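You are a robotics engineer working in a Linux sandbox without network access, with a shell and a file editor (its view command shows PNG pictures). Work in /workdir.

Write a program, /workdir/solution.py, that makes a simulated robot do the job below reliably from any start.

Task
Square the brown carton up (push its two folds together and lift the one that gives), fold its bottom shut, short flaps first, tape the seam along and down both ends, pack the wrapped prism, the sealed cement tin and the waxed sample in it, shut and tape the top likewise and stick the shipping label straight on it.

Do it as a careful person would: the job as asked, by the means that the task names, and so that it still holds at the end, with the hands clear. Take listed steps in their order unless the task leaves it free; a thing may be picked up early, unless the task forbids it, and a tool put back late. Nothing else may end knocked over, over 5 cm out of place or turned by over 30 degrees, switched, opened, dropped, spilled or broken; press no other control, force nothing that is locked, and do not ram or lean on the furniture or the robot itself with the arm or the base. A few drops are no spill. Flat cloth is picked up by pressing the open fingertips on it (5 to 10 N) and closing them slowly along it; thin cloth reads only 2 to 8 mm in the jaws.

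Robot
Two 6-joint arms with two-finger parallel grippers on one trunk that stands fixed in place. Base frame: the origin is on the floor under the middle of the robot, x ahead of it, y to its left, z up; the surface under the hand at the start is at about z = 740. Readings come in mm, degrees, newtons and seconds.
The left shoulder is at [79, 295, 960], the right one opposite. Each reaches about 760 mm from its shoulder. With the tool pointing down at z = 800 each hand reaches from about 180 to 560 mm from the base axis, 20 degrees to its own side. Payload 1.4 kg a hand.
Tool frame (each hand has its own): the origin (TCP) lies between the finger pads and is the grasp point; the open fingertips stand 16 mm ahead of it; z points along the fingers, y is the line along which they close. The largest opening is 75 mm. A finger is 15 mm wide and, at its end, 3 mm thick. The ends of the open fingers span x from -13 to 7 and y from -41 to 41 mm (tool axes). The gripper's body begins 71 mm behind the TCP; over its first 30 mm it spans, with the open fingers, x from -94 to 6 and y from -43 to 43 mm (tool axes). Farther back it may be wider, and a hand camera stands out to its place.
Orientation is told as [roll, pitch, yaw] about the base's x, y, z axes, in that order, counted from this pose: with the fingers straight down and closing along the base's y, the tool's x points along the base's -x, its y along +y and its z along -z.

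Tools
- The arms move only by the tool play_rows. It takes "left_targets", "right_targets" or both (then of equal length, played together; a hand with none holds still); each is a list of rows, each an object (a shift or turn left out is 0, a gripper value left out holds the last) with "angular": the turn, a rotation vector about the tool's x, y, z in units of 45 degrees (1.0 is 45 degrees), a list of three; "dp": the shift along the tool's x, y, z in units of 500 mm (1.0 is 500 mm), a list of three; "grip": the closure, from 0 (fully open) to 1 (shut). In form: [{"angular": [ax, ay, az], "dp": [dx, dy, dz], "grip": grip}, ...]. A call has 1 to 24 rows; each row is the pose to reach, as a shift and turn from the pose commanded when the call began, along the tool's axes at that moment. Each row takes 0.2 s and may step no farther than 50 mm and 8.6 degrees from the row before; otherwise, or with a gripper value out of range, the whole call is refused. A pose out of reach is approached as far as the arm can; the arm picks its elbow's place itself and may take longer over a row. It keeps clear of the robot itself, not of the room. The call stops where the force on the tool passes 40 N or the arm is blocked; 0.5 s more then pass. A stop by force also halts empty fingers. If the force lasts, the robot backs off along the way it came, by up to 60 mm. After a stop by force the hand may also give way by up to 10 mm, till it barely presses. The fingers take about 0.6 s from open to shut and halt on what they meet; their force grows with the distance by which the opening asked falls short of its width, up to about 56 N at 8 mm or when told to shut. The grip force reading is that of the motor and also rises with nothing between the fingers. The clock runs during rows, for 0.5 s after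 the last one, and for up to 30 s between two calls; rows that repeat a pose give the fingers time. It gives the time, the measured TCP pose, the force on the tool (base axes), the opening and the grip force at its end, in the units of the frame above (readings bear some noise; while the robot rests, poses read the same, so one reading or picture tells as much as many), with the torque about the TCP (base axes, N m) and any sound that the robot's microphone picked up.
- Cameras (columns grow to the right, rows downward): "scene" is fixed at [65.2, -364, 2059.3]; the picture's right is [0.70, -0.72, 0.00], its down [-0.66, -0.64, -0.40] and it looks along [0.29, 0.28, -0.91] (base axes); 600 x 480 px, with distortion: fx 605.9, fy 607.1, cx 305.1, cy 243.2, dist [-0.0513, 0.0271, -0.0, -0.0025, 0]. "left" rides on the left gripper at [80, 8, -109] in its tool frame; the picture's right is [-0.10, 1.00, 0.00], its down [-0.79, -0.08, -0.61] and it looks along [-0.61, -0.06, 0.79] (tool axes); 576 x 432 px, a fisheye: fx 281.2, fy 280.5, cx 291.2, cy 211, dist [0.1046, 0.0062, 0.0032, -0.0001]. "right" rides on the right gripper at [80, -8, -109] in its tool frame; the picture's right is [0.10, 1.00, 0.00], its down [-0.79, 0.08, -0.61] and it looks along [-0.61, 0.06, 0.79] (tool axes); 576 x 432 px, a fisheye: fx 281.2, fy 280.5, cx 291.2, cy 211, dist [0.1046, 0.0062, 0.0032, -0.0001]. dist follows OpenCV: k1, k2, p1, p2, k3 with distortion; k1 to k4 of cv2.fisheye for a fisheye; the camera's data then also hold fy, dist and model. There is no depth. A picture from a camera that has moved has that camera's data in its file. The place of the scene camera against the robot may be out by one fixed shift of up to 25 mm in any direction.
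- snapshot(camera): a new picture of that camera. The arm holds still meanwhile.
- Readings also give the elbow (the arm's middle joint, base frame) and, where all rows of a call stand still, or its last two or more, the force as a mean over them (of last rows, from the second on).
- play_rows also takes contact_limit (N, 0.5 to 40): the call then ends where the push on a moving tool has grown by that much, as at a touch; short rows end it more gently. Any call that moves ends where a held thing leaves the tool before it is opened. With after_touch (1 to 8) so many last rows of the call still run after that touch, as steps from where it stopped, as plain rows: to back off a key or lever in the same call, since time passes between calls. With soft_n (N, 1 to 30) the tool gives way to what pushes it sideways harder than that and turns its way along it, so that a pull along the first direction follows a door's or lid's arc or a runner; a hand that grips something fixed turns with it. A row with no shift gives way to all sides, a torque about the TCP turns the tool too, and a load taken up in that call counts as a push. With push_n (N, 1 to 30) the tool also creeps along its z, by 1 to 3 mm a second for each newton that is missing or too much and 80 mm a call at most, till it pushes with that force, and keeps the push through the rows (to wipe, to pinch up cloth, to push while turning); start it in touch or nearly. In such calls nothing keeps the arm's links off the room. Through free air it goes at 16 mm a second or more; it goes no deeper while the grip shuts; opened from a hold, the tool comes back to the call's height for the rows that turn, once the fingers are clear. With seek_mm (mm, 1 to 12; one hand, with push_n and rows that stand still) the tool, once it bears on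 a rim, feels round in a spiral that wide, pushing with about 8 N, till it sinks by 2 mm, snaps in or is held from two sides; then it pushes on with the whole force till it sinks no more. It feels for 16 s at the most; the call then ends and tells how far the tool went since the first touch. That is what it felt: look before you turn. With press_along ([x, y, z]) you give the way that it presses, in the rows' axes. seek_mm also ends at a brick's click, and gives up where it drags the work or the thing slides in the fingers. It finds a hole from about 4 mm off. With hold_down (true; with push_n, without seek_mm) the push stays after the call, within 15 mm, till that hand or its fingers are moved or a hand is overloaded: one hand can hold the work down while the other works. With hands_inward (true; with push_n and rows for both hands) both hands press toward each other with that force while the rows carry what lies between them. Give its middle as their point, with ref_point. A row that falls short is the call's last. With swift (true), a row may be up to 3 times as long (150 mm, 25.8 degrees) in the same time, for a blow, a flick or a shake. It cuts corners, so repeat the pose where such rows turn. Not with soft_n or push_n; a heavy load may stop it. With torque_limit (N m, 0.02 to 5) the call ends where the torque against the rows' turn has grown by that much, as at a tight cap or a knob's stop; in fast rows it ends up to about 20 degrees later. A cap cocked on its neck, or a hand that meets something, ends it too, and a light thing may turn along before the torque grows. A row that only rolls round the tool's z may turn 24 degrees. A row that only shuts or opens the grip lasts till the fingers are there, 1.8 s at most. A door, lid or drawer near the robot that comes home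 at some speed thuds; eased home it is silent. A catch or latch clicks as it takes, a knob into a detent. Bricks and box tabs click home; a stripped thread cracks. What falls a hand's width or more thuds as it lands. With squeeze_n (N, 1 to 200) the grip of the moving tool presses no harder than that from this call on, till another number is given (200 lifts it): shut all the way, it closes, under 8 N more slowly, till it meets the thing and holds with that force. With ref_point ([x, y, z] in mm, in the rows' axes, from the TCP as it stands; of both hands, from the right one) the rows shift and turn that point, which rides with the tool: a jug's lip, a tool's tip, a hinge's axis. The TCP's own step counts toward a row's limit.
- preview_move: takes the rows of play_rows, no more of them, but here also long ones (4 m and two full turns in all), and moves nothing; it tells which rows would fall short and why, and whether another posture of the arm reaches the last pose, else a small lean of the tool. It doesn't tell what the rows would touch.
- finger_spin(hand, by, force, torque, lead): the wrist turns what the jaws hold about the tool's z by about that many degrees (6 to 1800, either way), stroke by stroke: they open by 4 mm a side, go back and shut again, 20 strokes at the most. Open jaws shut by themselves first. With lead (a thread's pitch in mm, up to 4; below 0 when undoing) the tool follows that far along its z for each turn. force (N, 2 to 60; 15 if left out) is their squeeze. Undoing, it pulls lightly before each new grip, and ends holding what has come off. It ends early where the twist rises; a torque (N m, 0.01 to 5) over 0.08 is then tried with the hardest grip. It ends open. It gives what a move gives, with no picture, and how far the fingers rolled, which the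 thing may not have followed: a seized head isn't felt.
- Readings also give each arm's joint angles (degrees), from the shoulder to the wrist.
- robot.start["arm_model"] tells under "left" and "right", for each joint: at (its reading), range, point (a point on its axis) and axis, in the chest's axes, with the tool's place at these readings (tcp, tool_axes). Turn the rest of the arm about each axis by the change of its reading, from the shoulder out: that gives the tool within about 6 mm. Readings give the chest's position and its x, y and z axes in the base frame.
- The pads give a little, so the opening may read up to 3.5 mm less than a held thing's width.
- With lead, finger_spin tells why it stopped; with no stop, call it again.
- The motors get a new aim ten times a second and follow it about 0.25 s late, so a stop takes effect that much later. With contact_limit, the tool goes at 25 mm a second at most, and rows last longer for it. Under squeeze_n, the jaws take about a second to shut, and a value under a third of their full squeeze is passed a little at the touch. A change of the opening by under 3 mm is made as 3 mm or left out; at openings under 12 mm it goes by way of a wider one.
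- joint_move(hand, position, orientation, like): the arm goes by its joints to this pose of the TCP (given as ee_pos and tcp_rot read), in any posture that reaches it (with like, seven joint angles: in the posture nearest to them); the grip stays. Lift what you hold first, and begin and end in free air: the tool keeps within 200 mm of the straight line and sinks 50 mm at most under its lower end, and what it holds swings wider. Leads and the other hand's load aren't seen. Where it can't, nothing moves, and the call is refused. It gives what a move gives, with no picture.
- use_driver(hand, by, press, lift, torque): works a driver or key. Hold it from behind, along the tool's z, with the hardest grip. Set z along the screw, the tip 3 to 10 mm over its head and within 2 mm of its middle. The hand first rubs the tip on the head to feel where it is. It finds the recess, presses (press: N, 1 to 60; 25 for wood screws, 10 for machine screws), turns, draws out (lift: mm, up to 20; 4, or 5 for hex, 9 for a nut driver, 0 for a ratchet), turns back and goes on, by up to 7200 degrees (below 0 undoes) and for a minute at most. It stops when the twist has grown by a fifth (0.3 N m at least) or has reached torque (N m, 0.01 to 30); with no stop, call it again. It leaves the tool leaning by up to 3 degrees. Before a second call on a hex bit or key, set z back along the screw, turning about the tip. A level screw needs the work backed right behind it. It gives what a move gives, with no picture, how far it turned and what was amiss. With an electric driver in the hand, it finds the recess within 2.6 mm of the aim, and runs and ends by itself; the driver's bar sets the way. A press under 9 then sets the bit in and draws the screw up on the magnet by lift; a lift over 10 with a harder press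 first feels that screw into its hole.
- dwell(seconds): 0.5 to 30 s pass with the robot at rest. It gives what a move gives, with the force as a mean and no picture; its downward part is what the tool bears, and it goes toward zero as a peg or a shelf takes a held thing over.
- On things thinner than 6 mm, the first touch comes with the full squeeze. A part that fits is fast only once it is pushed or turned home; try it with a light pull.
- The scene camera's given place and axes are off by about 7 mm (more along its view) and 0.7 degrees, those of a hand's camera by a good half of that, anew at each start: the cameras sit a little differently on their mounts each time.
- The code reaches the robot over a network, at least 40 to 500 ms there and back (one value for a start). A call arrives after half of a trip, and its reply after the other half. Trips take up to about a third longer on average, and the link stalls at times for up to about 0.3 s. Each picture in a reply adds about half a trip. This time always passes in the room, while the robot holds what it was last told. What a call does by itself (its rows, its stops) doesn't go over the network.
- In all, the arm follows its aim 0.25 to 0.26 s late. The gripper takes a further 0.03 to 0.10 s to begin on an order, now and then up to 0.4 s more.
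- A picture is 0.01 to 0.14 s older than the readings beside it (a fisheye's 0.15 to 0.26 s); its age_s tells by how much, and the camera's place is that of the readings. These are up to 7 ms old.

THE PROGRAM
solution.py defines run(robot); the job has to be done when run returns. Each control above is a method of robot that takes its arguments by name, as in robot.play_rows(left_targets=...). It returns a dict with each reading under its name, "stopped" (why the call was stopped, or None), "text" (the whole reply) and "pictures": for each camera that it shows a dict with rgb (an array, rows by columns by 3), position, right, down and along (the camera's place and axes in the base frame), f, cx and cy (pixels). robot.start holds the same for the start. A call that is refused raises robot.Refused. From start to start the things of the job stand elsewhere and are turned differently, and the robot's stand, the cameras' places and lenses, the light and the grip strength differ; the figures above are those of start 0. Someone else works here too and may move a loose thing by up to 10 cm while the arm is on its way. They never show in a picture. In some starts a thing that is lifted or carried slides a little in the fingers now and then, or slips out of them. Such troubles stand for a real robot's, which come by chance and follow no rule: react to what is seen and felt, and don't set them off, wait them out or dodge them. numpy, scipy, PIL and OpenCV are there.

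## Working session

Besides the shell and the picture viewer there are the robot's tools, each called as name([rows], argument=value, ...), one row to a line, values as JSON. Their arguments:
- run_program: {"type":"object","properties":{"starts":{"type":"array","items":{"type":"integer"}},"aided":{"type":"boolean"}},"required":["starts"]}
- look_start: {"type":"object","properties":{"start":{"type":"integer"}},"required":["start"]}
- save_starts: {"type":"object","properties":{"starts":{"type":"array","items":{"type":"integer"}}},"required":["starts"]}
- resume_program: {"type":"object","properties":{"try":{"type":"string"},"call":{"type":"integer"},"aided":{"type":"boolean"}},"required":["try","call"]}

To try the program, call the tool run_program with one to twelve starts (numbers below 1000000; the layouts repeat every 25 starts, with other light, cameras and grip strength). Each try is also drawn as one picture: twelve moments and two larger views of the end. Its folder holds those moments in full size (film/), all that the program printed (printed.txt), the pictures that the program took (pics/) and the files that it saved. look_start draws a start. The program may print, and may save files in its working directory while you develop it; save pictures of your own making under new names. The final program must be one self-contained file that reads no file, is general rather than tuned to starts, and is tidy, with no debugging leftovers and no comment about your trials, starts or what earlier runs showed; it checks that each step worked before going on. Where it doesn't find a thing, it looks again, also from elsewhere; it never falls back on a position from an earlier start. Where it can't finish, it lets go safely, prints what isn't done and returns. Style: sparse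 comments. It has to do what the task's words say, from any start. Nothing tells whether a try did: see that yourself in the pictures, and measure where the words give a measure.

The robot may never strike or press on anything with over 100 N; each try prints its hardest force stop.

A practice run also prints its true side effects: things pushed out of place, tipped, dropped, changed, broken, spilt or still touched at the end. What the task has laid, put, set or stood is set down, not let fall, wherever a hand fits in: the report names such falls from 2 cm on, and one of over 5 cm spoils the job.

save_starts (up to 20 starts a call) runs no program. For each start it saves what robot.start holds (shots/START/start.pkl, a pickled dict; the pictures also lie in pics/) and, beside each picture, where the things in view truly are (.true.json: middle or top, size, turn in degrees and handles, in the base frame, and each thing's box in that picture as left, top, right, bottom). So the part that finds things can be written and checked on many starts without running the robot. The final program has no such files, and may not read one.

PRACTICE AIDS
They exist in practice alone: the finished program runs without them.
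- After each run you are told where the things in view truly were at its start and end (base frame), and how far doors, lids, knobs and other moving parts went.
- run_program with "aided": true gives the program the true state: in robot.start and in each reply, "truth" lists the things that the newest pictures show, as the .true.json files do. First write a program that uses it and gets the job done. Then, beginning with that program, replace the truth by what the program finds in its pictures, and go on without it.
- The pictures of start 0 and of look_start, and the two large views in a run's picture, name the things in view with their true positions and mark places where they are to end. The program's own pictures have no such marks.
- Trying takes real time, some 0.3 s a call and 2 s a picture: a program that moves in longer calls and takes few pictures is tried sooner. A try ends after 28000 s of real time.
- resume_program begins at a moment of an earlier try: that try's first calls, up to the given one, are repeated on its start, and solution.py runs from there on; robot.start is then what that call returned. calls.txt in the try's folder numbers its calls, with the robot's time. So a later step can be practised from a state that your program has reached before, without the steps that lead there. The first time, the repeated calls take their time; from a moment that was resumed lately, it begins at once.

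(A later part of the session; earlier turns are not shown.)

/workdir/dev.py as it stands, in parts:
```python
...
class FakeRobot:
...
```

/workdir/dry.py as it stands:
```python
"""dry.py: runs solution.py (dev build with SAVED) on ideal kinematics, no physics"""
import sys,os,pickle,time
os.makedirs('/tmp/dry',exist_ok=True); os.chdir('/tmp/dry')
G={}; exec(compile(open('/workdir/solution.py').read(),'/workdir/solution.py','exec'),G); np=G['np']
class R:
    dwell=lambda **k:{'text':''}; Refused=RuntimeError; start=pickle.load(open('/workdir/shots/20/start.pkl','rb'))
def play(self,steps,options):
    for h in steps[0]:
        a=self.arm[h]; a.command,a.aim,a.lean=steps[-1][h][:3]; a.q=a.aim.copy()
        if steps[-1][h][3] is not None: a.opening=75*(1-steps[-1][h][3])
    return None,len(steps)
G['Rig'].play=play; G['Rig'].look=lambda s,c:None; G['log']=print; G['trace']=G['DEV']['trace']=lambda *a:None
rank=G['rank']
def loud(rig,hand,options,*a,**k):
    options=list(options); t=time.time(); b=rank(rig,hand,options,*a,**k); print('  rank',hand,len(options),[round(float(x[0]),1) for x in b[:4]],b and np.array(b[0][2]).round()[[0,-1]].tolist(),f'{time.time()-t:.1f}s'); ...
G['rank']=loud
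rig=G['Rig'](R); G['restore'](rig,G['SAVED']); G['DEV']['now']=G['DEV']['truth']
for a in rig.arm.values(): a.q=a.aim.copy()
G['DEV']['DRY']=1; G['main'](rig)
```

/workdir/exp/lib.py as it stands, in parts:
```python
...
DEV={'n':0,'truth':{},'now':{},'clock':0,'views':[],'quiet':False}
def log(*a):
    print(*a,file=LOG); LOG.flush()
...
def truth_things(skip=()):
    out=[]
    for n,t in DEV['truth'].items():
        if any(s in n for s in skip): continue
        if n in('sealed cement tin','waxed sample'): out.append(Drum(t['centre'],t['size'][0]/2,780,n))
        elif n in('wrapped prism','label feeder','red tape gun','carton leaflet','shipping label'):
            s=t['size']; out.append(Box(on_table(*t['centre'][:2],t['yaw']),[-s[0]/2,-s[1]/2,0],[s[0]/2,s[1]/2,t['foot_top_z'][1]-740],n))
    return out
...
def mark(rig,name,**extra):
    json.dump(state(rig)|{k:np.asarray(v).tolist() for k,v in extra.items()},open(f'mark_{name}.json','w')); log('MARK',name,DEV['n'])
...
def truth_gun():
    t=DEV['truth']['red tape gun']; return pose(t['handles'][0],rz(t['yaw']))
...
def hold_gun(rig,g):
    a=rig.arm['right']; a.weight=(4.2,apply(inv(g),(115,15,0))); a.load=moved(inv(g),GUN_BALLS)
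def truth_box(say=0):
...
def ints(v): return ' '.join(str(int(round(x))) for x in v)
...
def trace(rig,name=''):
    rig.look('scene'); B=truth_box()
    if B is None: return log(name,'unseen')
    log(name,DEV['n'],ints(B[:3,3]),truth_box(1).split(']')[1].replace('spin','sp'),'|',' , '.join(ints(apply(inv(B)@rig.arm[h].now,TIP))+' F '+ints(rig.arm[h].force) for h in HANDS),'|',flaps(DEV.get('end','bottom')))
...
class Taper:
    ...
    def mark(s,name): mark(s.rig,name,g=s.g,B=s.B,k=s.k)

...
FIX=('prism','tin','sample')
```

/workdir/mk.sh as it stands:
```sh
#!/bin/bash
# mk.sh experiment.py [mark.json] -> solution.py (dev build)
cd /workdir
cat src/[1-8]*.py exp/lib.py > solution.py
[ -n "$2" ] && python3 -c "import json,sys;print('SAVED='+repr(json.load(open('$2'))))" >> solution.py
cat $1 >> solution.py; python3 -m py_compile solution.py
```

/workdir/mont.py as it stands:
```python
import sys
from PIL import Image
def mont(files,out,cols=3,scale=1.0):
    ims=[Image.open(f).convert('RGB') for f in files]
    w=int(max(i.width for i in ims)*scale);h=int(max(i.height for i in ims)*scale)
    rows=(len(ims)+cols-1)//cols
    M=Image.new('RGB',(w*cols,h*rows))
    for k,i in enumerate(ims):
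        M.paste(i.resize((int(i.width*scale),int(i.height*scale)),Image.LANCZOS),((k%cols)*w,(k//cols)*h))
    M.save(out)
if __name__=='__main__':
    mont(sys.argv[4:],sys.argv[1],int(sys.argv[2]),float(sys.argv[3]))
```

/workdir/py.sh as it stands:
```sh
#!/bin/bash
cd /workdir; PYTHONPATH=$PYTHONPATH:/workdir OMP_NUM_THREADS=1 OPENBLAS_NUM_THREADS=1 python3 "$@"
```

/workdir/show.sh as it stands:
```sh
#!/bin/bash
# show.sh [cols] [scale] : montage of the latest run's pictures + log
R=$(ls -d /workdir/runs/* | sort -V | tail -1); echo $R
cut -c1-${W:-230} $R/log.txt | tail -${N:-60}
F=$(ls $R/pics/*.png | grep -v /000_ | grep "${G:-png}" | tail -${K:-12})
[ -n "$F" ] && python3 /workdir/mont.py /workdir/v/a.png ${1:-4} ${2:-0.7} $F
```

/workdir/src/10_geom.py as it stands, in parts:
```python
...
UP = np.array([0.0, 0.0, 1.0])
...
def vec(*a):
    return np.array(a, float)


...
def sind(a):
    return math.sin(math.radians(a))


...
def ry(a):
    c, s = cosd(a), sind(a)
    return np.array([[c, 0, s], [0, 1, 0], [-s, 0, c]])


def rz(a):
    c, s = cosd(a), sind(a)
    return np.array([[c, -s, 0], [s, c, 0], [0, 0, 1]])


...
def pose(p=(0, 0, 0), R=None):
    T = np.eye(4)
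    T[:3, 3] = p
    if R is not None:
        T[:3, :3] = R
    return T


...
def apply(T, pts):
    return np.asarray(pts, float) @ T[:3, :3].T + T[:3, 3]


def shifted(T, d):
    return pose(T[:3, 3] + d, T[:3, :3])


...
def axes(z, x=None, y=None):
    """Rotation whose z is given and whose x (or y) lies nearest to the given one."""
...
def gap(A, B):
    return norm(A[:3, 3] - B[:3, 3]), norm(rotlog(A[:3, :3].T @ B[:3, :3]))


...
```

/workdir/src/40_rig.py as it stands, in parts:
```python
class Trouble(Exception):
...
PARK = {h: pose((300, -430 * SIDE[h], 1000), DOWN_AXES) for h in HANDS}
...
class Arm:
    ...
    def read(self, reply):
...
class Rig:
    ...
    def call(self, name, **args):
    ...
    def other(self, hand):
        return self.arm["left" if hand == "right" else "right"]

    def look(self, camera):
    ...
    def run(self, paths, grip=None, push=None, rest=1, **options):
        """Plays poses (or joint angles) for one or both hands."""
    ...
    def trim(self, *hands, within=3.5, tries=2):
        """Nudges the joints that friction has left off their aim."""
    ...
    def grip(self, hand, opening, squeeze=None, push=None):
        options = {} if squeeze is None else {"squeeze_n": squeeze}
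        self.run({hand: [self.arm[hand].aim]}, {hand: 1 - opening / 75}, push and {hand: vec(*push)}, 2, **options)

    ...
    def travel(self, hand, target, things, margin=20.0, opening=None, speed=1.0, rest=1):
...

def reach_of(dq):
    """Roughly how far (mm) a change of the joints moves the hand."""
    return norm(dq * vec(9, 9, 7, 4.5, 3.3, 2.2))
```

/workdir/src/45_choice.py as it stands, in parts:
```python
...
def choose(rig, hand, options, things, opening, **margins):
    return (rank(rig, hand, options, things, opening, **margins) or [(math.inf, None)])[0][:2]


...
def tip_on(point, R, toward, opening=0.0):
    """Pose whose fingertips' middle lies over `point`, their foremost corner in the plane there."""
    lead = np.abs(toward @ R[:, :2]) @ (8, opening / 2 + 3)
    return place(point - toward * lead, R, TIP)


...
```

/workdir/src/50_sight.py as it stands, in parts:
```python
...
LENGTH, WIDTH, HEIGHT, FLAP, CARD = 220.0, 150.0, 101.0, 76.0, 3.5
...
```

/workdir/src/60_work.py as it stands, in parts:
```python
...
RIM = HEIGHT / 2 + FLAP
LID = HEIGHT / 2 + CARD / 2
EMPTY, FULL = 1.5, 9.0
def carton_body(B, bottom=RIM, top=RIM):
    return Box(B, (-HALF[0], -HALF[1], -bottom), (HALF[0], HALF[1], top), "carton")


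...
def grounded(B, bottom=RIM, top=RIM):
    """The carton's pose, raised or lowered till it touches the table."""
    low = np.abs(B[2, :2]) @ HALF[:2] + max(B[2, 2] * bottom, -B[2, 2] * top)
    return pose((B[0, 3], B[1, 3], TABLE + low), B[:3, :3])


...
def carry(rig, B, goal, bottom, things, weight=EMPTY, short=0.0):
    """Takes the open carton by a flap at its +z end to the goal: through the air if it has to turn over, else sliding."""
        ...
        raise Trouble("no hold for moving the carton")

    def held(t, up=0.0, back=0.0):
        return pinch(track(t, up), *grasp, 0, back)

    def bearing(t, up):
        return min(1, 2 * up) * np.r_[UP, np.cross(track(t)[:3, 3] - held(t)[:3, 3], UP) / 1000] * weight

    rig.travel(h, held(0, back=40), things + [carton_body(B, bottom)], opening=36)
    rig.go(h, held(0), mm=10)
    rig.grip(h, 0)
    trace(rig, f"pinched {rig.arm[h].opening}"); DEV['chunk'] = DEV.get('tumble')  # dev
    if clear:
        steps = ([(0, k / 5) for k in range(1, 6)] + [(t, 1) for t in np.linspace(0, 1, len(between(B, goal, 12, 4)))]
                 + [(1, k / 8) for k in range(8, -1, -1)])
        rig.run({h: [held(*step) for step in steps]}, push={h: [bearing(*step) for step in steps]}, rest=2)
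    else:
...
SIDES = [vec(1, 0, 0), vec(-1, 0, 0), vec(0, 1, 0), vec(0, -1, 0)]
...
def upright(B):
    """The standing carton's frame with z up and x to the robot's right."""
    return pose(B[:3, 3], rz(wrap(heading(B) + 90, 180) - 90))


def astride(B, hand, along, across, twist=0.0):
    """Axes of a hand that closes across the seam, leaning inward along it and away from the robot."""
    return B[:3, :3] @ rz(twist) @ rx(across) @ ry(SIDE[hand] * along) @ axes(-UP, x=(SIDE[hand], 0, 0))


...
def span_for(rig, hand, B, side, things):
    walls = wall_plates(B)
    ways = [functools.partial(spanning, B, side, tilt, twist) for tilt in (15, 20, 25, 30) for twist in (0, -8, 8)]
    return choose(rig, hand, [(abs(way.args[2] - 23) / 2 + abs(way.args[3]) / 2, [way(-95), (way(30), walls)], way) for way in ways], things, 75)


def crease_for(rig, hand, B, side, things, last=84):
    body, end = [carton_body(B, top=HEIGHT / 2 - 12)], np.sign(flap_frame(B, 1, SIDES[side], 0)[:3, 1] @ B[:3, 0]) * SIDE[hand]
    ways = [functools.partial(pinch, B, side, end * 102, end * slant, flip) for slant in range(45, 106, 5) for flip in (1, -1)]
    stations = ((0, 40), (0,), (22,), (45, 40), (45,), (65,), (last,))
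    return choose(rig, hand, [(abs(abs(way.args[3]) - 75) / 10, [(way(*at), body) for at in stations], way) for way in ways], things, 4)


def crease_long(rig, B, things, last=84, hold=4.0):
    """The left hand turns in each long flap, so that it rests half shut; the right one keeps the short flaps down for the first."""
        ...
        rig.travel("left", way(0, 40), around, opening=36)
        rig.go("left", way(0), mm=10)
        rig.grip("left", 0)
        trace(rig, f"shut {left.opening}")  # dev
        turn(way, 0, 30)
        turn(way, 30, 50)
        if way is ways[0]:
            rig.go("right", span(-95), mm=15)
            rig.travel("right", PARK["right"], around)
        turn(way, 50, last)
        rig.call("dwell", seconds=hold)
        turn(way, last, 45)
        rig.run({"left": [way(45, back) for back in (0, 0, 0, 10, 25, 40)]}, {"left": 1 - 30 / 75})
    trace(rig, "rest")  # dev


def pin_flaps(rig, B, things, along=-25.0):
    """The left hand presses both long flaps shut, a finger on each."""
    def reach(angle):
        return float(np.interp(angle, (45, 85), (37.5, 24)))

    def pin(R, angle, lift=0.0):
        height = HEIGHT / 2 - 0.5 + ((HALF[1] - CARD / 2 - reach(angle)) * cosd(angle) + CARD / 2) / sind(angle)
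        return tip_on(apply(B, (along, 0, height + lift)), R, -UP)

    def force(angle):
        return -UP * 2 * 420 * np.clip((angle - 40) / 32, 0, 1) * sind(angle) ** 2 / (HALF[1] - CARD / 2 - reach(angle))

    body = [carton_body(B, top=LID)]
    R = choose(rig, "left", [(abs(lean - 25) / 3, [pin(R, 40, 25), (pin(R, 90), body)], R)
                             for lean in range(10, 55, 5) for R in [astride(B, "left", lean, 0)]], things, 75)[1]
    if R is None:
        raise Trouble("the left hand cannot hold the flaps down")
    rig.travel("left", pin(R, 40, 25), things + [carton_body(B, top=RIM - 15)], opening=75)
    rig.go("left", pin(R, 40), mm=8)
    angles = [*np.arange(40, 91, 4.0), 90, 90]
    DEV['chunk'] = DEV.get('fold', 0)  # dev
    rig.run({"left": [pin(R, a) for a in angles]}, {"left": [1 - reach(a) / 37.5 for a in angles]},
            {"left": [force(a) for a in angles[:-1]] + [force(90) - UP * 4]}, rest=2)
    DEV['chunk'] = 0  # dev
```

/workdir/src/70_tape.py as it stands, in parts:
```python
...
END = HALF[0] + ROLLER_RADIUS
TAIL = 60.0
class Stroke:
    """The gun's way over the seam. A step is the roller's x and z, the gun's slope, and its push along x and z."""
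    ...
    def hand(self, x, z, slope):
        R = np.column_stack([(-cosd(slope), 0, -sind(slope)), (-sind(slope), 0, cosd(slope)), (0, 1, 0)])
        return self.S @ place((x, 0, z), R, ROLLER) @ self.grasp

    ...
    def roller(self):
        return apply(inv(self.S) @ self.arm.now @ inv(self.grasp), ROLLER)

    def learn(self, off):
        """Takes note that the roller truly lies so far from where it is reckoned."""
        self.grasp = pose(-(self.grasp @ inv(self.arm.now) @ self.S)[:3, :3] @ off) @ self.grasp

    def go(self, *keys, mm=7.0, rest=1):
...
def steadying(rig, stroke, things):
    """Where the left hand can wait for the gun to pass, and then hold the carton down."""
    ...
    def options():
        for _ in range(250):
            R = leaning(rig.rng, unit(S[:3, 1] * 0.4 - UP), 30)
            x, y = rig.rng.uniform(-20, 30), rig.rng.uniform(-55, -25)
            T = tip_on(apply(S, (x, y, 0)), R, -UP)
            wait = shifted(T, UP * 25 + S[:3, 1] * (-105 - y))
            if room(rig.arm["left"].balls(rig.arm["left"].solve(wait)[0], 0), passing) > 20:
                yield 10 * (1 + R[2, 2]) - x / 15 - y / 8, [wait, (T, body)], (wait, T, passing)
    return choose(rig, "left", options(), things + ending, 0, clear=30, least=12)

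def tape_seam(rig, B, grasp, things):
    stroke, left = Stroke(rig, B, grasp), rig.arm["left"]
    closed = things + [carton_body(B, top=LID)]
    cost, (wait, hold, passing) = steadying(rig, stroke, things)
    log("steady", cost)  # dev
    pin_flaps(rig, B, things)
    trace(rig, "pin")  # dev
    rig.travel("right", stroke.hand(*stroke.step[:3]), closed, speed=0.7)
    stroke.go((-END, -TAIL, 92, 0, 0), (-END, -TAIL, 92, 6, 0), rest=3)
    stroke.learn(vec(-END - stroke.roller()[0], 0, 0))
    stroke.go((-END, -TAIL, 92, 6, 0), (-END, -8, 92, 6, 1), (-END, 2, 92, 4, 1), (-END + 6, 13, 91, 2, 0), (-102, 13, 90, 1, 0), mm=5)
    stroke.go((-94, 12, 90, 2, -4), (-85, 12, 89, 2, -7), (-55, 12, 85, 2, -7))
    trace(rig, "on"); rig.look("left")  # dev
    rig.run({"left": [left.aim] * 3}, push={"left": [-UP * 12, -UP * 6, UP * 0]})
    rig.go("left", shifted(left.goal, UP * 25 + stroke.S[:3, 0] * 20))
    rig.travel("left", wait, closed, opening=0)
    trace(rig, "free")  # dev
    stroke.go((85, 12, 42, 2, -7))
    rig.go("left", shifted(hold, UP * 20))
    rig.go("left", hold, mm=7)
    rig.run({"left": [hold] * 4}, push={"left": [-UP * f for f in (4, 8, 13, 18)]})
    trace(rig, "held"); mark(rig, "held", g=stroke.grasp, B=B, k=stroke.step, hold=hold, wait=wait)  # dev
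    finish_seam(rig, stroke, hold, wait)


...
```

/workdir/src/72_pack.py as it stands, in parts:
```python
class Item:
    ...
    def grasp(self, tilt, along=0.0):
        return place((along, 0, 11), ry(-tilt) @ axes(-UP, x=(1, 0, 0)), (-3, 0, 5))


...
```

View /workdir/v/a.png

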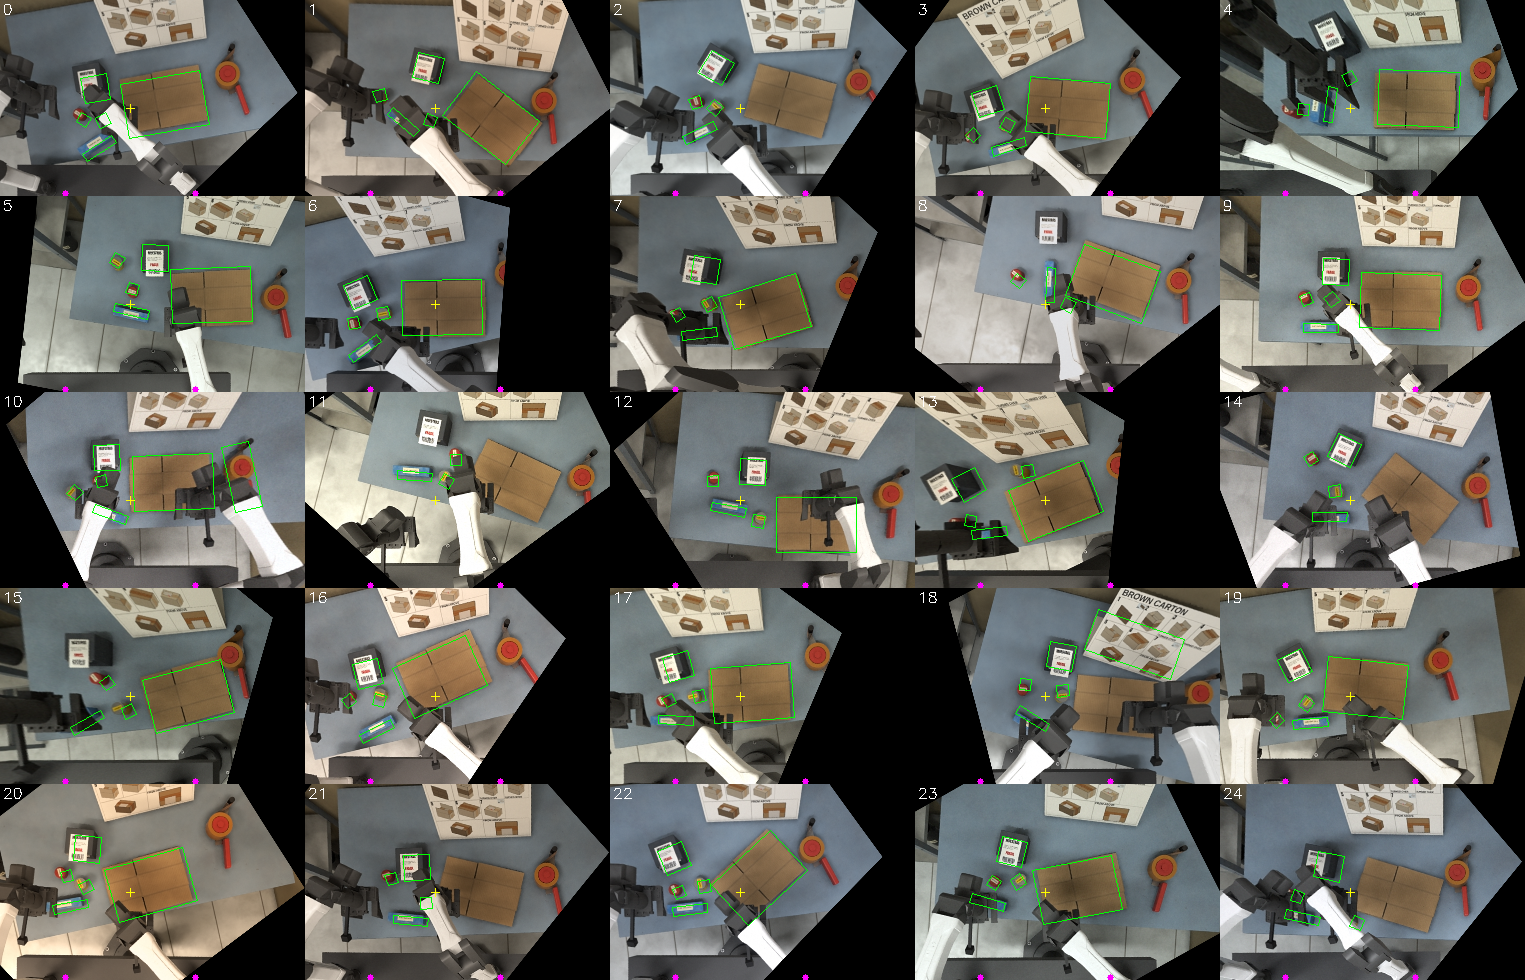

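```bash
cd /workdir && cat > exp/k8.py <<'EOF'
from dev import *
rig=Rig(FakeRobot(20)); a=rig.arm['right']
def gr(t): return pose((55,0,-8),ry(-t)@axes(-UP,x=(1,0,0)))
def pin_cost(B,along=-25):
    body = [carton_body(B, top=LID)]
    return choose(rig, "left", [(abs(lean - 25) / 3, [tip_on(apply(B,(along,0,125)),R,-UP), (tip_on(apply(B,(along,0,52)),R,-UP), body)], R) for lean in range(10, 55, 5) for R in [astride(B, "left", lean, 0)]], [], 75)[0]
def stroke_cost(s):
    K=[(-END-30,-TAIL,92),(-END,-TAIL,92),(-END,12,92),(-55,12,85),(15,12,63),(85,12,42),(END,10,36),(END,-TAIL,36),(END,-TAIL,60),(END+30,-TAIL,60)]
    return choose(rig,'right',[(0,[s.hand(*k) for k in K],1)],[carton_body(B,top=LID)],22)[0]
f=lambda v:'%2.0f'%min(v,99) if v<999 else ' -'
for bottom,yaws in ((LID,(-35,-50,-65,-80)),(RIM,(-15,-30))):
 for yaw in yaws:
  print('bottom',bottom,'yaw',yaw,'[span+crease, pin, stroke t=-15,0,15]')
  for x in (420,470,520,570):
    o=''
    for y in (0,-60,-120,-180,-240):
        B=grounded(pose((x,y,0),rz(yaw)),bottom)
        c=[span_for(rig,'right',B,2,[])[0]+sum(crease_for(rig,'left',B,s,[])[0] for s in(2,3)),pin_cost(B)]+[stroke_cost(Stroke(rig,B,gr(t))) for t in(-15,0,15)]
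        o+=' | '+' '.join(map(f,c))
    print(x,o)
print(apply(gr(15),(0,0,-100)))
EOF
time ./py.sh exp/k8.py
```

```text
bottom 52.25 yaw -35 [span+crease, pin, stroke t=-15,0,15]
420  |  -  0  -  -  - |  -  0  -  -  - |  -  2  -  - 30 |  -  5  -  - 41 |  -  9  -  -  -
470  |  -  0  - 10  0 |  -  0  -  -  0 |  -  3  -  -  0 |  -  7  -  -  5 |  - 18  -  -  -
520  | 58  1  -  0  0 | 16  3  -  -  0 |  6  6  -  -  0 |  2  9  -  -  5 |  1  -  -  -  -
570  |  -  3  -  5  - | 27  6  -  5  - | 11  8  -  -  - |  6 40  -  -  - |  6  -  -  -  -
bottom 52.25 yaw -50 [span+crease, pin, stroke t=-15,0,15]
420  |  -  0  - 22  - |  -  0  -  9 18 |  -  2  -  -  5 |  -  5  -  -  5 |  -  8  -  -  6
470  |  -  0  -  6  0 |  -  1  -  8  0 |  -  3  - 20  0 | 47  7  -  -  0 |  3 12  -  -  0
520  |  -  2  -  0  0 | 40  3  -  0  0 |  6  6  -  4  0 |  2  9  -  -  0 |  1  -  -  -  0
570  |  -  5 16  0  0 | 22  7  -  0  0 |  6  9  -  0  0 |  3 38  - 13  0 |  2  -  -  -  4
bottom 52.25 yaw -65 [span+crease, pin, stroke t=-15,0,15]
420  |  -  0  -  8  3 |  -  0  -  9  2 |  -  2  -  9  1 |  -  5  - 15  0 |  -  8  -  -  0
470  |  -  0  -  0  0 |  -  2  -  0  0 | 50  4  -  0  0 |  7  7  -  1  0 |  1 14  -  -  0
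520  |  -  2  -  0  2 |  -  5  -  0  0 | 13  7  -  0  0 |  2 11  -  0  0 |  1  -  - 10  0
570  |  -  7 16  0 12 | 25  8 20  0  0 |  6 14 30  0  0 |  1  -  -  0  0 |  1  -  -  0  0
bottom 52.25 yaw -80 [span+crease, pin, stroke t=-15,0,15]
420  |  -  0  -  4  - |  -  0  -  1 13 |  -  2  -  0  8 | 46  6  -  0  6 |  4  9  -  1  3
470  |  -  0  - 10  - |  -  3  -  0 13 |  -  6  -  0  3 | 10  9  -  0  1 |  2 42  -  0  0
520  | 49  5  -  -  - | 27  7  -  0 49 |  9 10  -  0  1 |  2 44  -  0  0 |  2  -  -  0  0
570  |  - 11  -  -  - | 32 22  -  3  - | 10  -  -  0  2 |  5  -  -  0  0 | 20  -  -  0  0
bottom 126.5 yaw -15 [span+crease, pin, stroke t=-15,0,15]
420  |  -  0  -  2 12 | 69  2  - 16  9 | 35  7  -  - 26 | 52 15  -  -  - |  -  -  -  -  -
470  | 64  2  -  6  - | 19  5  - 10  - |  6  8  -  -  - |  5 52  -  -  - | 13  -  -  -  -
520  |  -  4  -  -  - |  -  7  -  -  - | 30 14  -  -  - | 24  -  -  -  - |  -  -  -  -  -
570  |  -  7  -  -  - |  - 10  -  -  - |  -  -  -  -  - |  -  -  -  -  - |  -  -  -  -  -
bottom 126.5 yaw -30 [span+crease, pin, stroke t=-15,0,15]
420  | 49  0  -  0  - | 25  2  -  0  - | 12  5  -  4  1 |  6  8  -  -  4 |  7 50  -  - 16
470  | 21  2 27  0  2 |  9  3  -  0  1 |  2  7  -  4  3 |  1 11  -  - 16 |  1  -  -  -  -
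520  |  -  3 21  1  - | 27  6  -  0  - | 12  8  -  3  - |  8 56  - 12  - |  8  -  -  -  -
570  |  -  7  -  -  - |  -  8  -  -  - |  - 25  -  -  - |  -  -  -  -  - |  -  -  -  -  -
[29.1  0.  88.6]
real	0m6.598s
user	0m6.533s
sys	0m0.044s
```

```bash
cd /workdir
python3 - <<'EOF'
s=open('src/70_tape.py').read()
a=s.index('def tape_seam')
s=s[:a]+'''def tape_seam(rig, B, grasp, things, light):
    stroke, left = Stroke(rig, B, grasp), rig.arm["left"]
    closed = things + [carton_body(B, top=LID)]
    wait, hold = steadying(rig, stroke, things)[1] if light else (PARK["left"], None)
    pin_flaps(rig, B, things)
    trace(rig, "pin")  # dev
    rig.travel("right", stroke.hand(*stroke.step[:3]), closed, speed=0.7)
    stroke.go((-END, -TAIL, 92, 0, 0), (-END, -TAIL, 92, 6, 0), rest=3)
    stroke.learn(vec(-END - stroke.roller()[0], 0, 0))
    stroke.go((-END, -TAIL, 92, 6, 0), (-END, -8, 92, 6, 1), (-END, 2, 92, 4, 1), (-END + 6, 13, 91, 2, 0), (-102, 13, 90, 1, 0), mm=5)
    stroke.go((-94, 12, 90, 2, -4), (-85, 12, 89, 2, -7), (-55, 12, 85, 2, -7))
    trace(rig, "on"); rig.look("left")  # dev
    rig.run({"left": [left.aim] * 3}, push={"left": [-UP * 12, -UP * 6, UP * 0]})
    rig.go("left", shifted(left.goal, UP * 25 + stroke.S[:3, 0] * 20))
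    rig.travel("left", wait, closed, opening=0)
    trace(rig, "free")  # dev
    stroke.go((85, 12, 42, 2, -7))
    if light:
        rig.go("left", shifted(hold, UP * 20))
        rig.go("left", hold, mm=7)
        rig.run({"left": [hold] * 4}, push={"left": [-UP * f for f in (4, 8, 13, 18)]})
    trace(rig, "held"); mark(rig, "held", g=stroke.grasp, B=B, k=stroke.step)  # dev
    press = 6 if light else 4
    stroke.go((102, 12, 38, 2, -6), (112, 13, 36, 0, 0), (END, 10, 36, 0, 0), (END + 2, -12, 36, 0, 0), mm=5)
    stroke.go((END, -14, 36, -press, 0))
    stroke.go((END, -TAIL, 36, -press, -1), mm=5)
    trace(rig, "down")  # dev
    stroke.go((END, -TAIL, 60, 1 - press, 0))
    stroke.go((END, -TAIL, 60, 0, 0), (END + 30, -TAIL, 60, 0, 0))
    trace(rig, "cut")  # dev
    if light:
        rig.run({"left": [hold] * 3}, push={"left": [-UP * 12, -UP * 6, UP * 0]})
        rig.go("left", shifted(hold, UP * 20), wait)
'''
s=s.replace("(wait, T, passing)","(wait, T)")
open('src/70_tape.py','w').write(s)
EOF
cat > exp/e38.py <<'EOF'
def main(rig):
    DEV['quiet']=True; DEV['end']='top'; rig.look('scene'); TH=truth_things(FIX); goal=grounded(pose((500,-160,0),rz(-65)),LID); box=lambda: goal if 'DRY' in DEV else upright(truth_box())
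    carry(rig,truth_box(),goal,LID,TH,FULL,77); trace(rig,'moved'); mark(rig,'moved')
    crease_long(rig,box(),TH); mark(rig,'long'); B=box()
    h='right'; a=rig.arm[h]; G=truth_gun(); g=grasp(55,15,1,-8)
    rig.travel(h,shifted(G@g,UP*70),TH+[carton_body(B,LID)],opening=50); rig.go(h,G@g,mm=10); rig.grip(h,0); log(a.opening)
    hold_gun(rig,g); rig.go(h,shifted(a.goal,UP*100),mm=12); TH=truth_things(('gun',)+FIX); mark(rig,'gun',g=g,B=B,G=G)
    tape_seam(rig,B,g,TH,False); mark(rig,'taped',g=g,B=B,G=G)
EOF
./mk.sh exp/e38.py runs/093_start20/mark_short.json && ./py.sh dry.py 2>&1 | cut -c1-200 | grep -v "   gun"
```

```text
  rank left 108 [3.0] [[37.0, 13.0, 106.0, 24.0, 57.0, -42.0], [53.0, 39.0, 70.0, 21.0, 83.0, -7.0]] 0.0s
  rank right 108 [1.0] [[40.0, 26.0, 80.0, 65.0, 79.0, -48.0], [14.0, 28.0, 78.0, 78.0, 76.0, -101.0]] 0.0s
carry right (3, 0, 15, 1)
MARK moved 295
  rank right 12 [1.0] [[17.0, 24.0, 84.0, 48.0, 87.0, -7.0], [17.0, 32.0, 101.0, 23.0, 87.0, -7.0]] 0.0s
  rank left 26 [20.7] [[29.0, 27.0, 96.0, 2.0, 63.0, -21.0], [55.0, 53.0, 121.0, -86.0, 117.0, -81.0]] 0.0s
  rank left 26 [0.5] [[47.0, 13.0, 134.0, -42.0, 75.0, -4.0], [29.0, 59.0, 106.0, -78.0, 36.0, 84.0]] 0.0s
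crease (2, 25, 0) [(2, np.float64(102.0), np.float64(55.0), 1), (3, np.float64(-102.0), np.float64(-70.0), -1)]
MARK long 297
0.0
MARK gun 297
  rank left 9 [6.7] [[44.0, 44.0, 62.0, 25.0, 77.0, -13.0], [44.0, 47.0, 73.0, 11.0, 77.0, -13.0]] 0.0s
MARK held 297
MARK taped 297
```

resume_program(try="093_start20", call=295, aided=true)

```text
start 20: the program ran to its end; ended at 678 s after 8 calls; force stops 0; side effects: none; picture: runs/095_start20/film.png
truly, at the start (base frame, mm): brown carton middle [463.0, -23.0, 742.0], turned -74.0 degrees; wrapped prism middle [385.0, 274.0, 760.0], turned -79.0 degrees; brown carton inside top [420.0, -35.0, 818.0], turned -74.0 degrees; sealed cement tin middle [476.0, 202.0, 760.0], turned -155.0 degrees; waxed sample middle [526.0, 292.0, 760.0], turned -165.0 degrees; shipping label middle [624.0, 200.0, 815.0], turned -95.0 degrees; brown carton left bottom flap middle [371.0, -13.0, 748.0], turned to 0.0 degrees (shut 90.0, open 0.0); brown carton front bottom flap middle [377.0, -48.0, 742.0], turned to 0.0 degrees (shut 90.0, open 0.0); brown carton left wall middle [453.0, 11.0, 748.0], turned to 2.0 degrees (shut 90.0, open 0.0); brown carton back bottom flap middle [419.0, -191.0, 751.0], turned to 0.0 degrees (shut 90.0, open 0.0); brown carton back wall middle [505.0, -167.0, 751.0], turned to 178.0 degrees (shut 90.0, open 0.0); brown carton left top flap middle [534.0, 35.0, 748.0], turned to 0.0 degrees (shut 90.0, open 0.0); brown carton front top flap middle [548.0, 2.0, 742.0], turned to 0.0 degrees (shut 90.0, open 0.0); label feeder middle [650.0, 198.0, 777.0], turned -95.0 degrees; brown carton back top flap middle [590.0, -142.0, 751.0], turned to 0.0 degrees (shut 90.0, open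 0.0)
truly, at the end (base frame, mm): brown carton middle [523.0, -32.0, 792.0], turned -91.0 degrees; wrapped prism middle [496.0, -16.0, 767.0], turned 91.0 degrees; brown carton inside top [446.0, -31.0, 748.0], turned -91.0 degrees; sealed cement tin middle [437.0, -112.0, 767.0], turned 143.0 degrees; waxed sample middle [442.0, -46.0, 765.0], turned -152.0 degrees; shipping label middle [624.0, 200.0, 815.0], turned -95.0 degrees; brown carton left top flap middle [448.0, 43.0, 848.0], turned to 75.9 degrees (shut 90.0, open 0.0); brown carton front top flap middle [524.0, -32.0, 881.0], turned to -1.4 degrees (shut 90.0, open 0.0); brown carton back top flap middle [368.0, -32.0, 881.0], turned to -1.0 degrees (shut 90.0, open 0.0); brown carton left wall middle [448.0, 80.0, 792.0], turned to 89.0 degrees (shut 90.0, open 0.0); brown carton right top flap middle [444.0, -107.0, 848.0], turned to 77.1 degrees (shut 90.0, open 0.0); brown carton back wall middle [369.0, -32.0, 792.0], turned to 91.0 degrees (shut 90.0, open 0.0); brown carton left bottom flap middle [448.0, 42.0, 745.0], turned to 89.7 degrees (shut 90.0, open 0.0); brown carton right wall middle [444.0, -144.0, 792.0], turned to 89.0 degrees (shut 90.0, open 0.0); brown carton front bottom flap middle [484.0, -32.0, 742.0], turned to 90.0 degrees (shut 90.0, open 0.0); brown carton back bottom flap middle [407.0, -33.0, 742.0], turned to 90.0 degrees (shut 90.0, open 0.0)
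truly, parts that move: brown carton left bottom flap turns from 90 (shut) to 0 (open) degrees: 0 at the start, 0 to 89.7 on the way, 89.7 at the end; brown carton front bottom flap turns from 90 (shut) to 0 (open) degrees: 0 at the start, 0 to 90 on the way, 90 at the end; brown carton left wall turns from 90 (shut) to 0 (open) degrees: 2 at the start, 2 to 89 on the way, 89 at the end; brown carton back bottom flap turns from 90 (shut) to 0 (open) degrees: 0 at the start, 0 to 90 on the way, 90 at the end; brown carton back wall turns from 90 (shut) to 0 (open) degrees: 178 at the start, 91 to 178 on the way, 91 at the end; brown carton left top flap turns from 90 (shut) to 0 (open) degrees: 0 at the start, 0 to 75.9 on the way, 75.9 at the end; brown carton front top flap turns from 90 (shut) to 0 (open) degrees: 0 at the start, -1.4 to 0 on the way, -1.4 at the end; brown carton back top flap turns from 90 (shut) to 0 (open) degrees: 0 at the start, -1 to 0 on the way, -1 at the end
```

```bash
cd /workdir && K=16 G=scene ./show.sh 4 0.6
```

```text
/workdir/runs/095_start20
carry right (3, 0, 15, 1)
297 t668 r [382 -49 952] e[13.3 -5 8.7]/3.4 F[-0 0 1] o36.1 g0 ['right hand out of reach, approached as far as the arm can: row 8 (row 8: the arm would meet the other arm; short by 19.0 mm and 3.0 degrees)']
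298 t669 r [384 -49 952] e[ 14.3 -15.7 47.1]/3.4 F[-0 0 0] o36.1 g0 ['right hand out of reach, approached as far as the arm can: row 1 (row 1: the arm would meet the other arm; short by 9.0 mm and 0.0 degrees)']
pinched 0.0 300 446 -32 792  yaw -91.0 sp -0.0 tip -0.0 th 89.0 | -67 0 152 F 0 0 -1 , 11 -62 145 F 0 -1 1 | 77 76 -1 -1
moved 303 446 -32 792  yaw -91.0 sp 0.0 tip -0.0 th 89.0 | -67 0 152 F -1 -1 -1 , 188 4 185 F -2 0 -1 | 77 76 -1 -1
MARK moved 303
Traceback (most recent call last):
  File "solution.py", line 1529, in run
    try: main(rig)
         ~~~~^^^^^
  File "solution.py", line 1665, in main
    crease_long(rig,box(),TH); mark(rig,'long'); B=box()
    ~~~~~~~~~~~^^^^^^^^^^^^^^
  File "solution.py", line 1225, in crease_long
    raise Trouble("the long flaps are out of reach")
<run_path>.Trouble: the long flaps are out of reach
```

```bash
cd /workdir && python3 - <<'EOF'
s=open('src/60_work.py').read()
s=s.replace("""    rig.travel(h, held(0, back=40), things + [carton_body(B, bottom)], opening=36)""","""    rig.park(rig.other(h).hand, things + [carton_body(B, bottom)])
    rig.travel(h, held(0, back=40), things + [carton_body(B, bottom)], opening=36)""")
s=s.replace("""rig.travel("right", PARK["right"], around)""","""rig.park("right", around)""")
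open('src/60_work.py','w').write(s)
s=open('src/40_rig.py').read()
s=s.replace("""

def reach_of(dq):""","""
    def park(self, hand, things, opening=None):
        if gap(self.arm[hand].goal, PARK[hand])[0] > 5:
            self.travel(hand, PARK[hand], things, opening=opening)


def reach_of(dq):""")
open('src/40_rig.py','w').write(s)
EOF
sed -i 's/(500,-160,0)/(505,-175,0)/' exp/e38.py; ./mk.sh exp/e38.py runs/093_start20/mark_short.json
```

```text
(no output)
```

resume_program(try="093_start20", call=295, aided=true)

```text
start 20: the program ran to its end; ended at 817 s after 73 calls; force stops 0; side effects: ship gun is still touched; picture: runs/096_start20/film.png
truly, at the start (base frame, mm): brown carton middle [463.0, -23.0, 742.0], turned -74.0 degrees; wrapped prism middle [385.0, 274.0, 760.0], turned -79.0 degrees; brown carton inside top [420.0, -35.0, 818.0], turned -74.0 degrees; sealed cement tin middle [476.0, 202.0, 760.0], turned -155.0 degrees; waxed sample middle [526.0, 292.0, 760.0], turned -165.0 degrees; shipping label middle [624.0, 200.0, 815.0], turned -95.0 degrees; brown carton left bottom flap middle [371.0, -13.0, 748.0], turned to 0.0 degrees (shut 90.0, open 0.0); brown carton front bottom flap middle [377.0, -48.0, 742.0], turned to 0.0 degrees (shut 90.0, open 0.0); brown carton left wall middle [453.0, 11.0, 748.0], turned to 2.0 degrees (shut 90.0, open 0.0); brown carton back bottom flap middle [419.0, -191.0, 751.0], turned to 0.0 degrees (shut 90.0, open 0.0); brown carton back wall middle [505.0, -167.0, 751.0], turned to 178.0 degrees (shut 90.0, open 0.0); brown carton left top flap middle [534.0, 35.0, 748.0], turned to 0.0 degrees (shut 90.0, open 0.0); brown carton front top flap middle [548.0,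 2.0, 742.0], turned to 0.0 degrees (shut 90.0, open 0.0); label feeder middle [650.0, 198.0, 777.0], turned -95.0 degrees; brown carton back top flap middle [590.0, -142.0, 751.0], turned to 0.0 degrees (shut 90.0, open 0.0)
truly, at the end (base frame, mm): brown carton middle [604.0, -175.0, 792.0], turned -64.0 degrees; wrapped prism middle [546.0, -193.0, 767.0], turned 118.0 degrees; brown carton inside top [535.0, -209.0, 748.0], turned -64.0 degrees; waxed sample middle [493.0, -237.0, 763.0], turned -124.0 degrees; shipping label middle [624.0, 200.0, 815.0], turned -95.0 degrees; red tape gun middle [438.0, -23.0, 943.0], turned -56.0 degrees; brown carton left top flap middle [504.0, -143.0, 841.0], turned to 87.8 degrees (shut 90.0, open 0.0); brown carton left wall middle [487.0, -109.0, 792.0], turned to 89.0 degrees (shut 90.0, open 0.0); brown carton front top flap middle [577.0, -188.0, 866.0], turned to 52.6 degrees (shut 90.0, open 0.0); brown carton back top flap middle [471.0, -242.0, 881.0], turned to 7.4 degrees (shut 90.0, open 0.0); brown carton left bottom flap middle [504.0, -143.0, 745.0], turned to 89.7 degrees (shut 90.0, open 0.0); brown carton back wall middle [467.0, -244.0, 792.0], turned to 91.0 degrees (shut 90.0, open 0.0); brown carton back bottom flap middle [501.0, -228.0, 742.0], turned to 90.0 degrees (shut 90.0, open 0.0); brown carton right top flap middle [567.0, -276.0, 841.0], turned to 86.5 degrees (shut 90.0, open 0.0); label feeder middle [650.0, 198.0, 777.0], turned -95.0 degrees; brown carton right bottom flap middle [567.0, -276.0, 745.0], turned to 89.7 degrees (shut 90.0, open 0.0)
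truly, parts that move: brown carton left bottom flap turns from 90 (shut) to 0 (open) degrees: 0 at the start, 0 to 89.7 on the way, 89.7 at the end; brown carton front bottom flap turns from 90 (shut) to 0 (open) degrees: 0 at the start, 0 to 90 on the way, 90 at the end; brown carton left wall turns from 90 (shut) to 0 (open) degrees: 2 at the start, 2 to 89 on the way, 89 at the end; brown carton back bottom flap turns from 90 (shut) to 0 (open) degrees: 0 at the start, 0 to 90 on the way, 90 at the end; brown carton back wall turns from 90 (shut) to 0 (open) degrees: 178 at the start, 91 to 178 on the way, 91 at the end; brown carton left top flap turns from 90 (shut) to 0 (open) degrees: 0 at the start, 0 to 108.5 on the way, 87.8 at the end; brown carton front top flap turns from 90 (shut) to 0 (open) degrees: 0 at the start, -1.4 to 90.4 on the way, 52.6 at the end; brown carton back top flap turns from 90 (shut) to 0 (open) degrees: 0 at the start, -1 to 24.1 on the way, 7.4 at the end
```

```bash
cd /workdir && K=16 G=scene ./show.sh 4 0.6
```

```text
/workdir/runs/096_start20
carry right (3, 0, 15, 1)
pinched 2.7 301 446 -32 792  yaw -91.0 sp 0.0 tip -0.0 th 89.0 | -460 -150 193 F 2 1 1 , -4 -75 96 F 0 -1 4 | 77 76 -1 0
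moved 305 500 -178 792  yaw -66.7 sp 0.0 tip -0.0 th 89.0 | -636 61 193 F 3 1 0 , 2 -75 136 F 0 0 -2 | 77 76 -1 0
MARK moved 305
crease (2, 25, 0) [(2, np.float64(102.0), np.float64(55.0), 1), (3, np.float64(-102.0), np.float64(-75.0), -1)]
shut 2.7 312 500 -179 792  yaw -66.7 sp 0.0 tip -0.0 th 89.0 | -91 77 103 F -4 3 0 , 4 -13 29 F 0 -1 3 | 109 107 -1 0
turn 30 2 2 314 500 -179 792  yaw -66.7 sp 0.0 tip -0.0 th 89.0 | -91 50 97 F 1 -1 6 , 4 -13 29 F -1 0 3 | 109 107 28 0
turn 50 4 1 316 500 -179 792  yaw -66.8 sp -0.1 tip -0.0 th 89.0 | -92 33 83 F -4 4 7 , 4 -13 28 F 0 -1 2 | 109 107 49 0
turn 84 9 2 320 517 -184 792  yaw -60.5 sp -0.0 tip -0.0 th 89.0 | -95 21 56 F 1 -1 2 , 105 -311 197 F 3 -2 0 | 89 89 82 1
turn 45 7 3 323 516 -182 794  yaw -60.7 sp 0.1 tip -1.1 th 89.0 | -93 37 90 F -1 1 -2 , 104 -310 197 F 2 0 2 | 86 87 44 1
shut 2.3 328 516 -181 792  yaw -60.7 sp 0.0 tip -0.0 th 89.0 | -105 -78 111 F -2 2 1 , 109 -311 197 F 2 -1 1 | 85 87 43 0
turn 30 6 2 330 516 -182 792  yaw -60.6 sp -0.0 tip 0.0 th 89.0 | -106 -55 102 F -4 5 7 , 107 -311 197 F 3 -1 1 | 85 87 43 24
331 t734 l [419 -91 859] e[0 0 0]/0.0 F[-2 1 1] o0.0 g40 ['stopped in row 5 (left hand): the held thing left the tool; the commanded pose is now the measured one']
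turn 50 33 6 333 519 -185 792  yaw -60.3 sp 0.0 tip -0.0 th 89.0 | -116 -38 55 F -2 1 1 , 102 -311 197 F 1 0 0 | 85 87 43 7
turn 84 17 4 335 519 -185 792  yaw -60.3 sp 0.0 tip -0.0 th 89.0 | -109 -28 48 F -2 1 4 , 102 -311 197 F -1 0 1 | 85 87 43 7
turn 45 1 0 338 519 -185 792  yaw -60.3 sp 0.0 tip -0.0 th 89.0 | -105 -37 93 F 2 -2 -2 , 102 -311 197 F -1 0 0 | 85 87 43 7
rest 340 519 -185 792  yaw -60.3 sp 0.0 tip -0.0 th 89.0 | -141 -27 95 F 3 -2 -2 , 102 -311 197 F -1 -1 -1 | 85 87 43 7
MARK long 340
22.0
MARK gun 344
pin 348 519 -185 792  yaw -60.3 sp 0.0 tip 0.0 th 89.0 | -33 6 42 F 0 1 21 , 314 -270 55 F 0 0 -6 | 90 91 90 7
   gun 351 -126 -60 92 6 0 at -125 -8 -56 F -8 -2 -5
   gun 352 -102 13 90 1 0 at -94 -6 16 F -2 -3 -4
   gun 353 -55 12 85 2 -7 at -33 6 1 F -2 -1 2
on 354 519 -185 792  yaw -60.3 sp 0.0 tip 0.0 th 89.0 | -33 6 42 F 0 1 21 , 65 26 233 F 2 -1 2 | 90 91 90 7
free 359 519 -185 792  yaw -60.3 sp 0.0 tip -0.0 th 89.0 | -640 119 192 F 2 2 2 , 64 26 233 F 2 -1 2 | 90 90 90 7
   gun 360 85 12 42 2 -7 at 97 -17 7 F -1 2 2
held 361 519 -185 792  yaw -60.3 sp 0.0 tip 0.0 th 89.0 | -639 119 192 F 2 1 1 , -203 35 209 F -2 -2 2 | 90 90 90 7
MARK held 361
   gun 362 128 -12 36 0 0 at 120 -15 -6 F -1 0 -2
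   gun 363 126 -14 36 -4 0 at 113 -8 -6 F 3 0 -3
   gun 364 126 -60 36 -4 -1 at 113 -7 -56 F 2 0 -2
down 365 519 -185 792  yaw -60.3 sp 0.0 tip 0.0 th 89.0 | -640 118 192 F 2 0 0 , -242 34 125 F -1 2 -2 | 86 88 52 7
   gun 366 126 -60 60 -3 0 at 100 -14 -44 F 4 -3 -4
   gun 367 156 -60 60 0 0 at 145 -14 -54 F -2 2 -4
cut 368 536 -210 792  yaw -64.2 sp 0.0 tip 0.0 th 89.0 | -676 69 192 F 2 1 1 , -239 15 171 F -1 -3 -4 | 86 88 53 7
MARK taped 368
```

```bash
cd /workdir && python3 - <<'EOF'
s=open('src/60_work.py').read()
a=s.index('def crease_for'); b=s.index('def pin_flaps')
new='''def crease_for(rig, B, side, things):
    body, end = [carton_body(B, top=HEIGHT / 2 - 12)], SIDES[side][1]
    ways = [functools.partial(pinch, B, side, end * 98, end * slant, flip) for slant in range(45, 106, 5) for flip in (1, -1)]
    stations = ((0, 45), (0,), (22,), (45, 45), (45,), (65,), (80,))
    return choose(rig, "left", [(abs(abs(way.args[3]) - 75) / 10, [(way(*at), body) for at in stations], way) for way in ways], things, 4)


def span_short(rig, B, things):
    """The right hand holds both short flaps down, clear of the far long flap."""
    span = span_for(rig, "right", B, 2, things)[1]
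    if span is None:
        raise Trouble("the right hand cannot hold the short flaps down")
    rig.travel("right", span(-95), things + [carton_body(B)], opening=75)
    rig.go("right", span(-25), mm=15)
    rig.trim("right")
    rig.go("right", span(30), mm=6)
    return span(-95)


def crease_long(rig, B, side, things):
    """The left hand pinches a long flap by its end and turns it in, so that it comes to rest half shut."""
    way, left = crease_for(rig, B, side, things)[1], rig.arm["left"]
    if way is None:
        raise Trouble("a long flap is out of reach")

    def turn(start, end):
        angles = np.linspace(start, end, 2 + abs(end - start) // 4)[1:]
        wrench = np.r_[-UP * 4, B[:3, 0] * SIDES[side][1] * 0.41 - np.cross(UP * 4, B[:3, 1] * SIDES[side][1] * 0.05)]
        rig.run({"left": [way(a) for a in angles]}, push={"left": [wrench * (min(1, a / 14) if end > start else (a - end) / 50) for a in angles]})
        trace(rig, f"turn {end} {ints(gap(left.now, left.goal))}")  # dev

    rig.travel("left", way(0, 45), things + [carton_body(B)], opening=36)
    rig.go("left", way(0), mm=10)
    rig.grip("left", 0)
    trace(rig, f"shut {left.opening}")  # dev
    turn(0, 30)
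    turn(30, 80)
    rig.call("dwell", seconds=4)
    turn(80, 45)
    rig.run({"left": [way(45, back) for back in (0, 0, 0, 10, 25, 45)]}, {"left": 1 - 30 / 75})


'''
s=s[:a]+new+s[b:]
open('src/60_work.py','w').write(s)
s=open('exp/e38.py').read()
s=s.replace("    carry(rig,truth_box(),goal,LID,TH,FULL,77); trace(rig,'moved'); mark(rig,'moved')\n","")
s=s.replace("crease_long(rig,box(),TH);","B=box(); up=span_short(rig,B,TH); crease_long(rig,B,2,TH); rig.go('right',up,mm=15); rig.park('right',TH+[carton_body(B)]); trace(rig); crease_long(rig,box(),3,TH); trace(rig);")
open('exp/e38.py','w').write(s)
EOF
python3 -c "
import numpy as np
UP=np.array([0,0,1.]);y=np.array([0,1.,0]);x=np.array([1.,0,0])
# side 2: TCP is 50 mm inward (-y) of hinge; moment of down force about hinge
print(np.cross(-y*.05,-UP*4), x*.41-np.cross(UP*4,y*.05))"

```

```text
[0.2 0.  0. ] [0.61 0.   0.  ]
```

```bash
cd /workdir && python3 - <<'EOF'
s=open('src/60_work.py').read()
a=s.index('    def turn(start, end):'); b=s.index('        trace(rig, f"turn {end}')
s=s[:a]+'''    def wrench(angle):
        return np.r_[-UP * 4, B[:3, 0] * SIDES[side][1] * (0.41 - 0.25 * sind(angle))]

    def turn(start, end):
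        angles = np.linspace(start, end, 2 + abs(end - start) // 4)[1:]
        shares = np.minimum(1, angles / 14) if end > start else (angles - end) / 50
        rig.run({"left": [way(a) for a in angles]}, push={"left": [wrench(a) * k for a, k in zip(angles, shares)]})
'''+s[b:]
open('src/60_work.py','w').write(s)
EOF
./mk.sh exp/e38.py runs/096_start20/mark_moved.json
```

```text
(no output)
```

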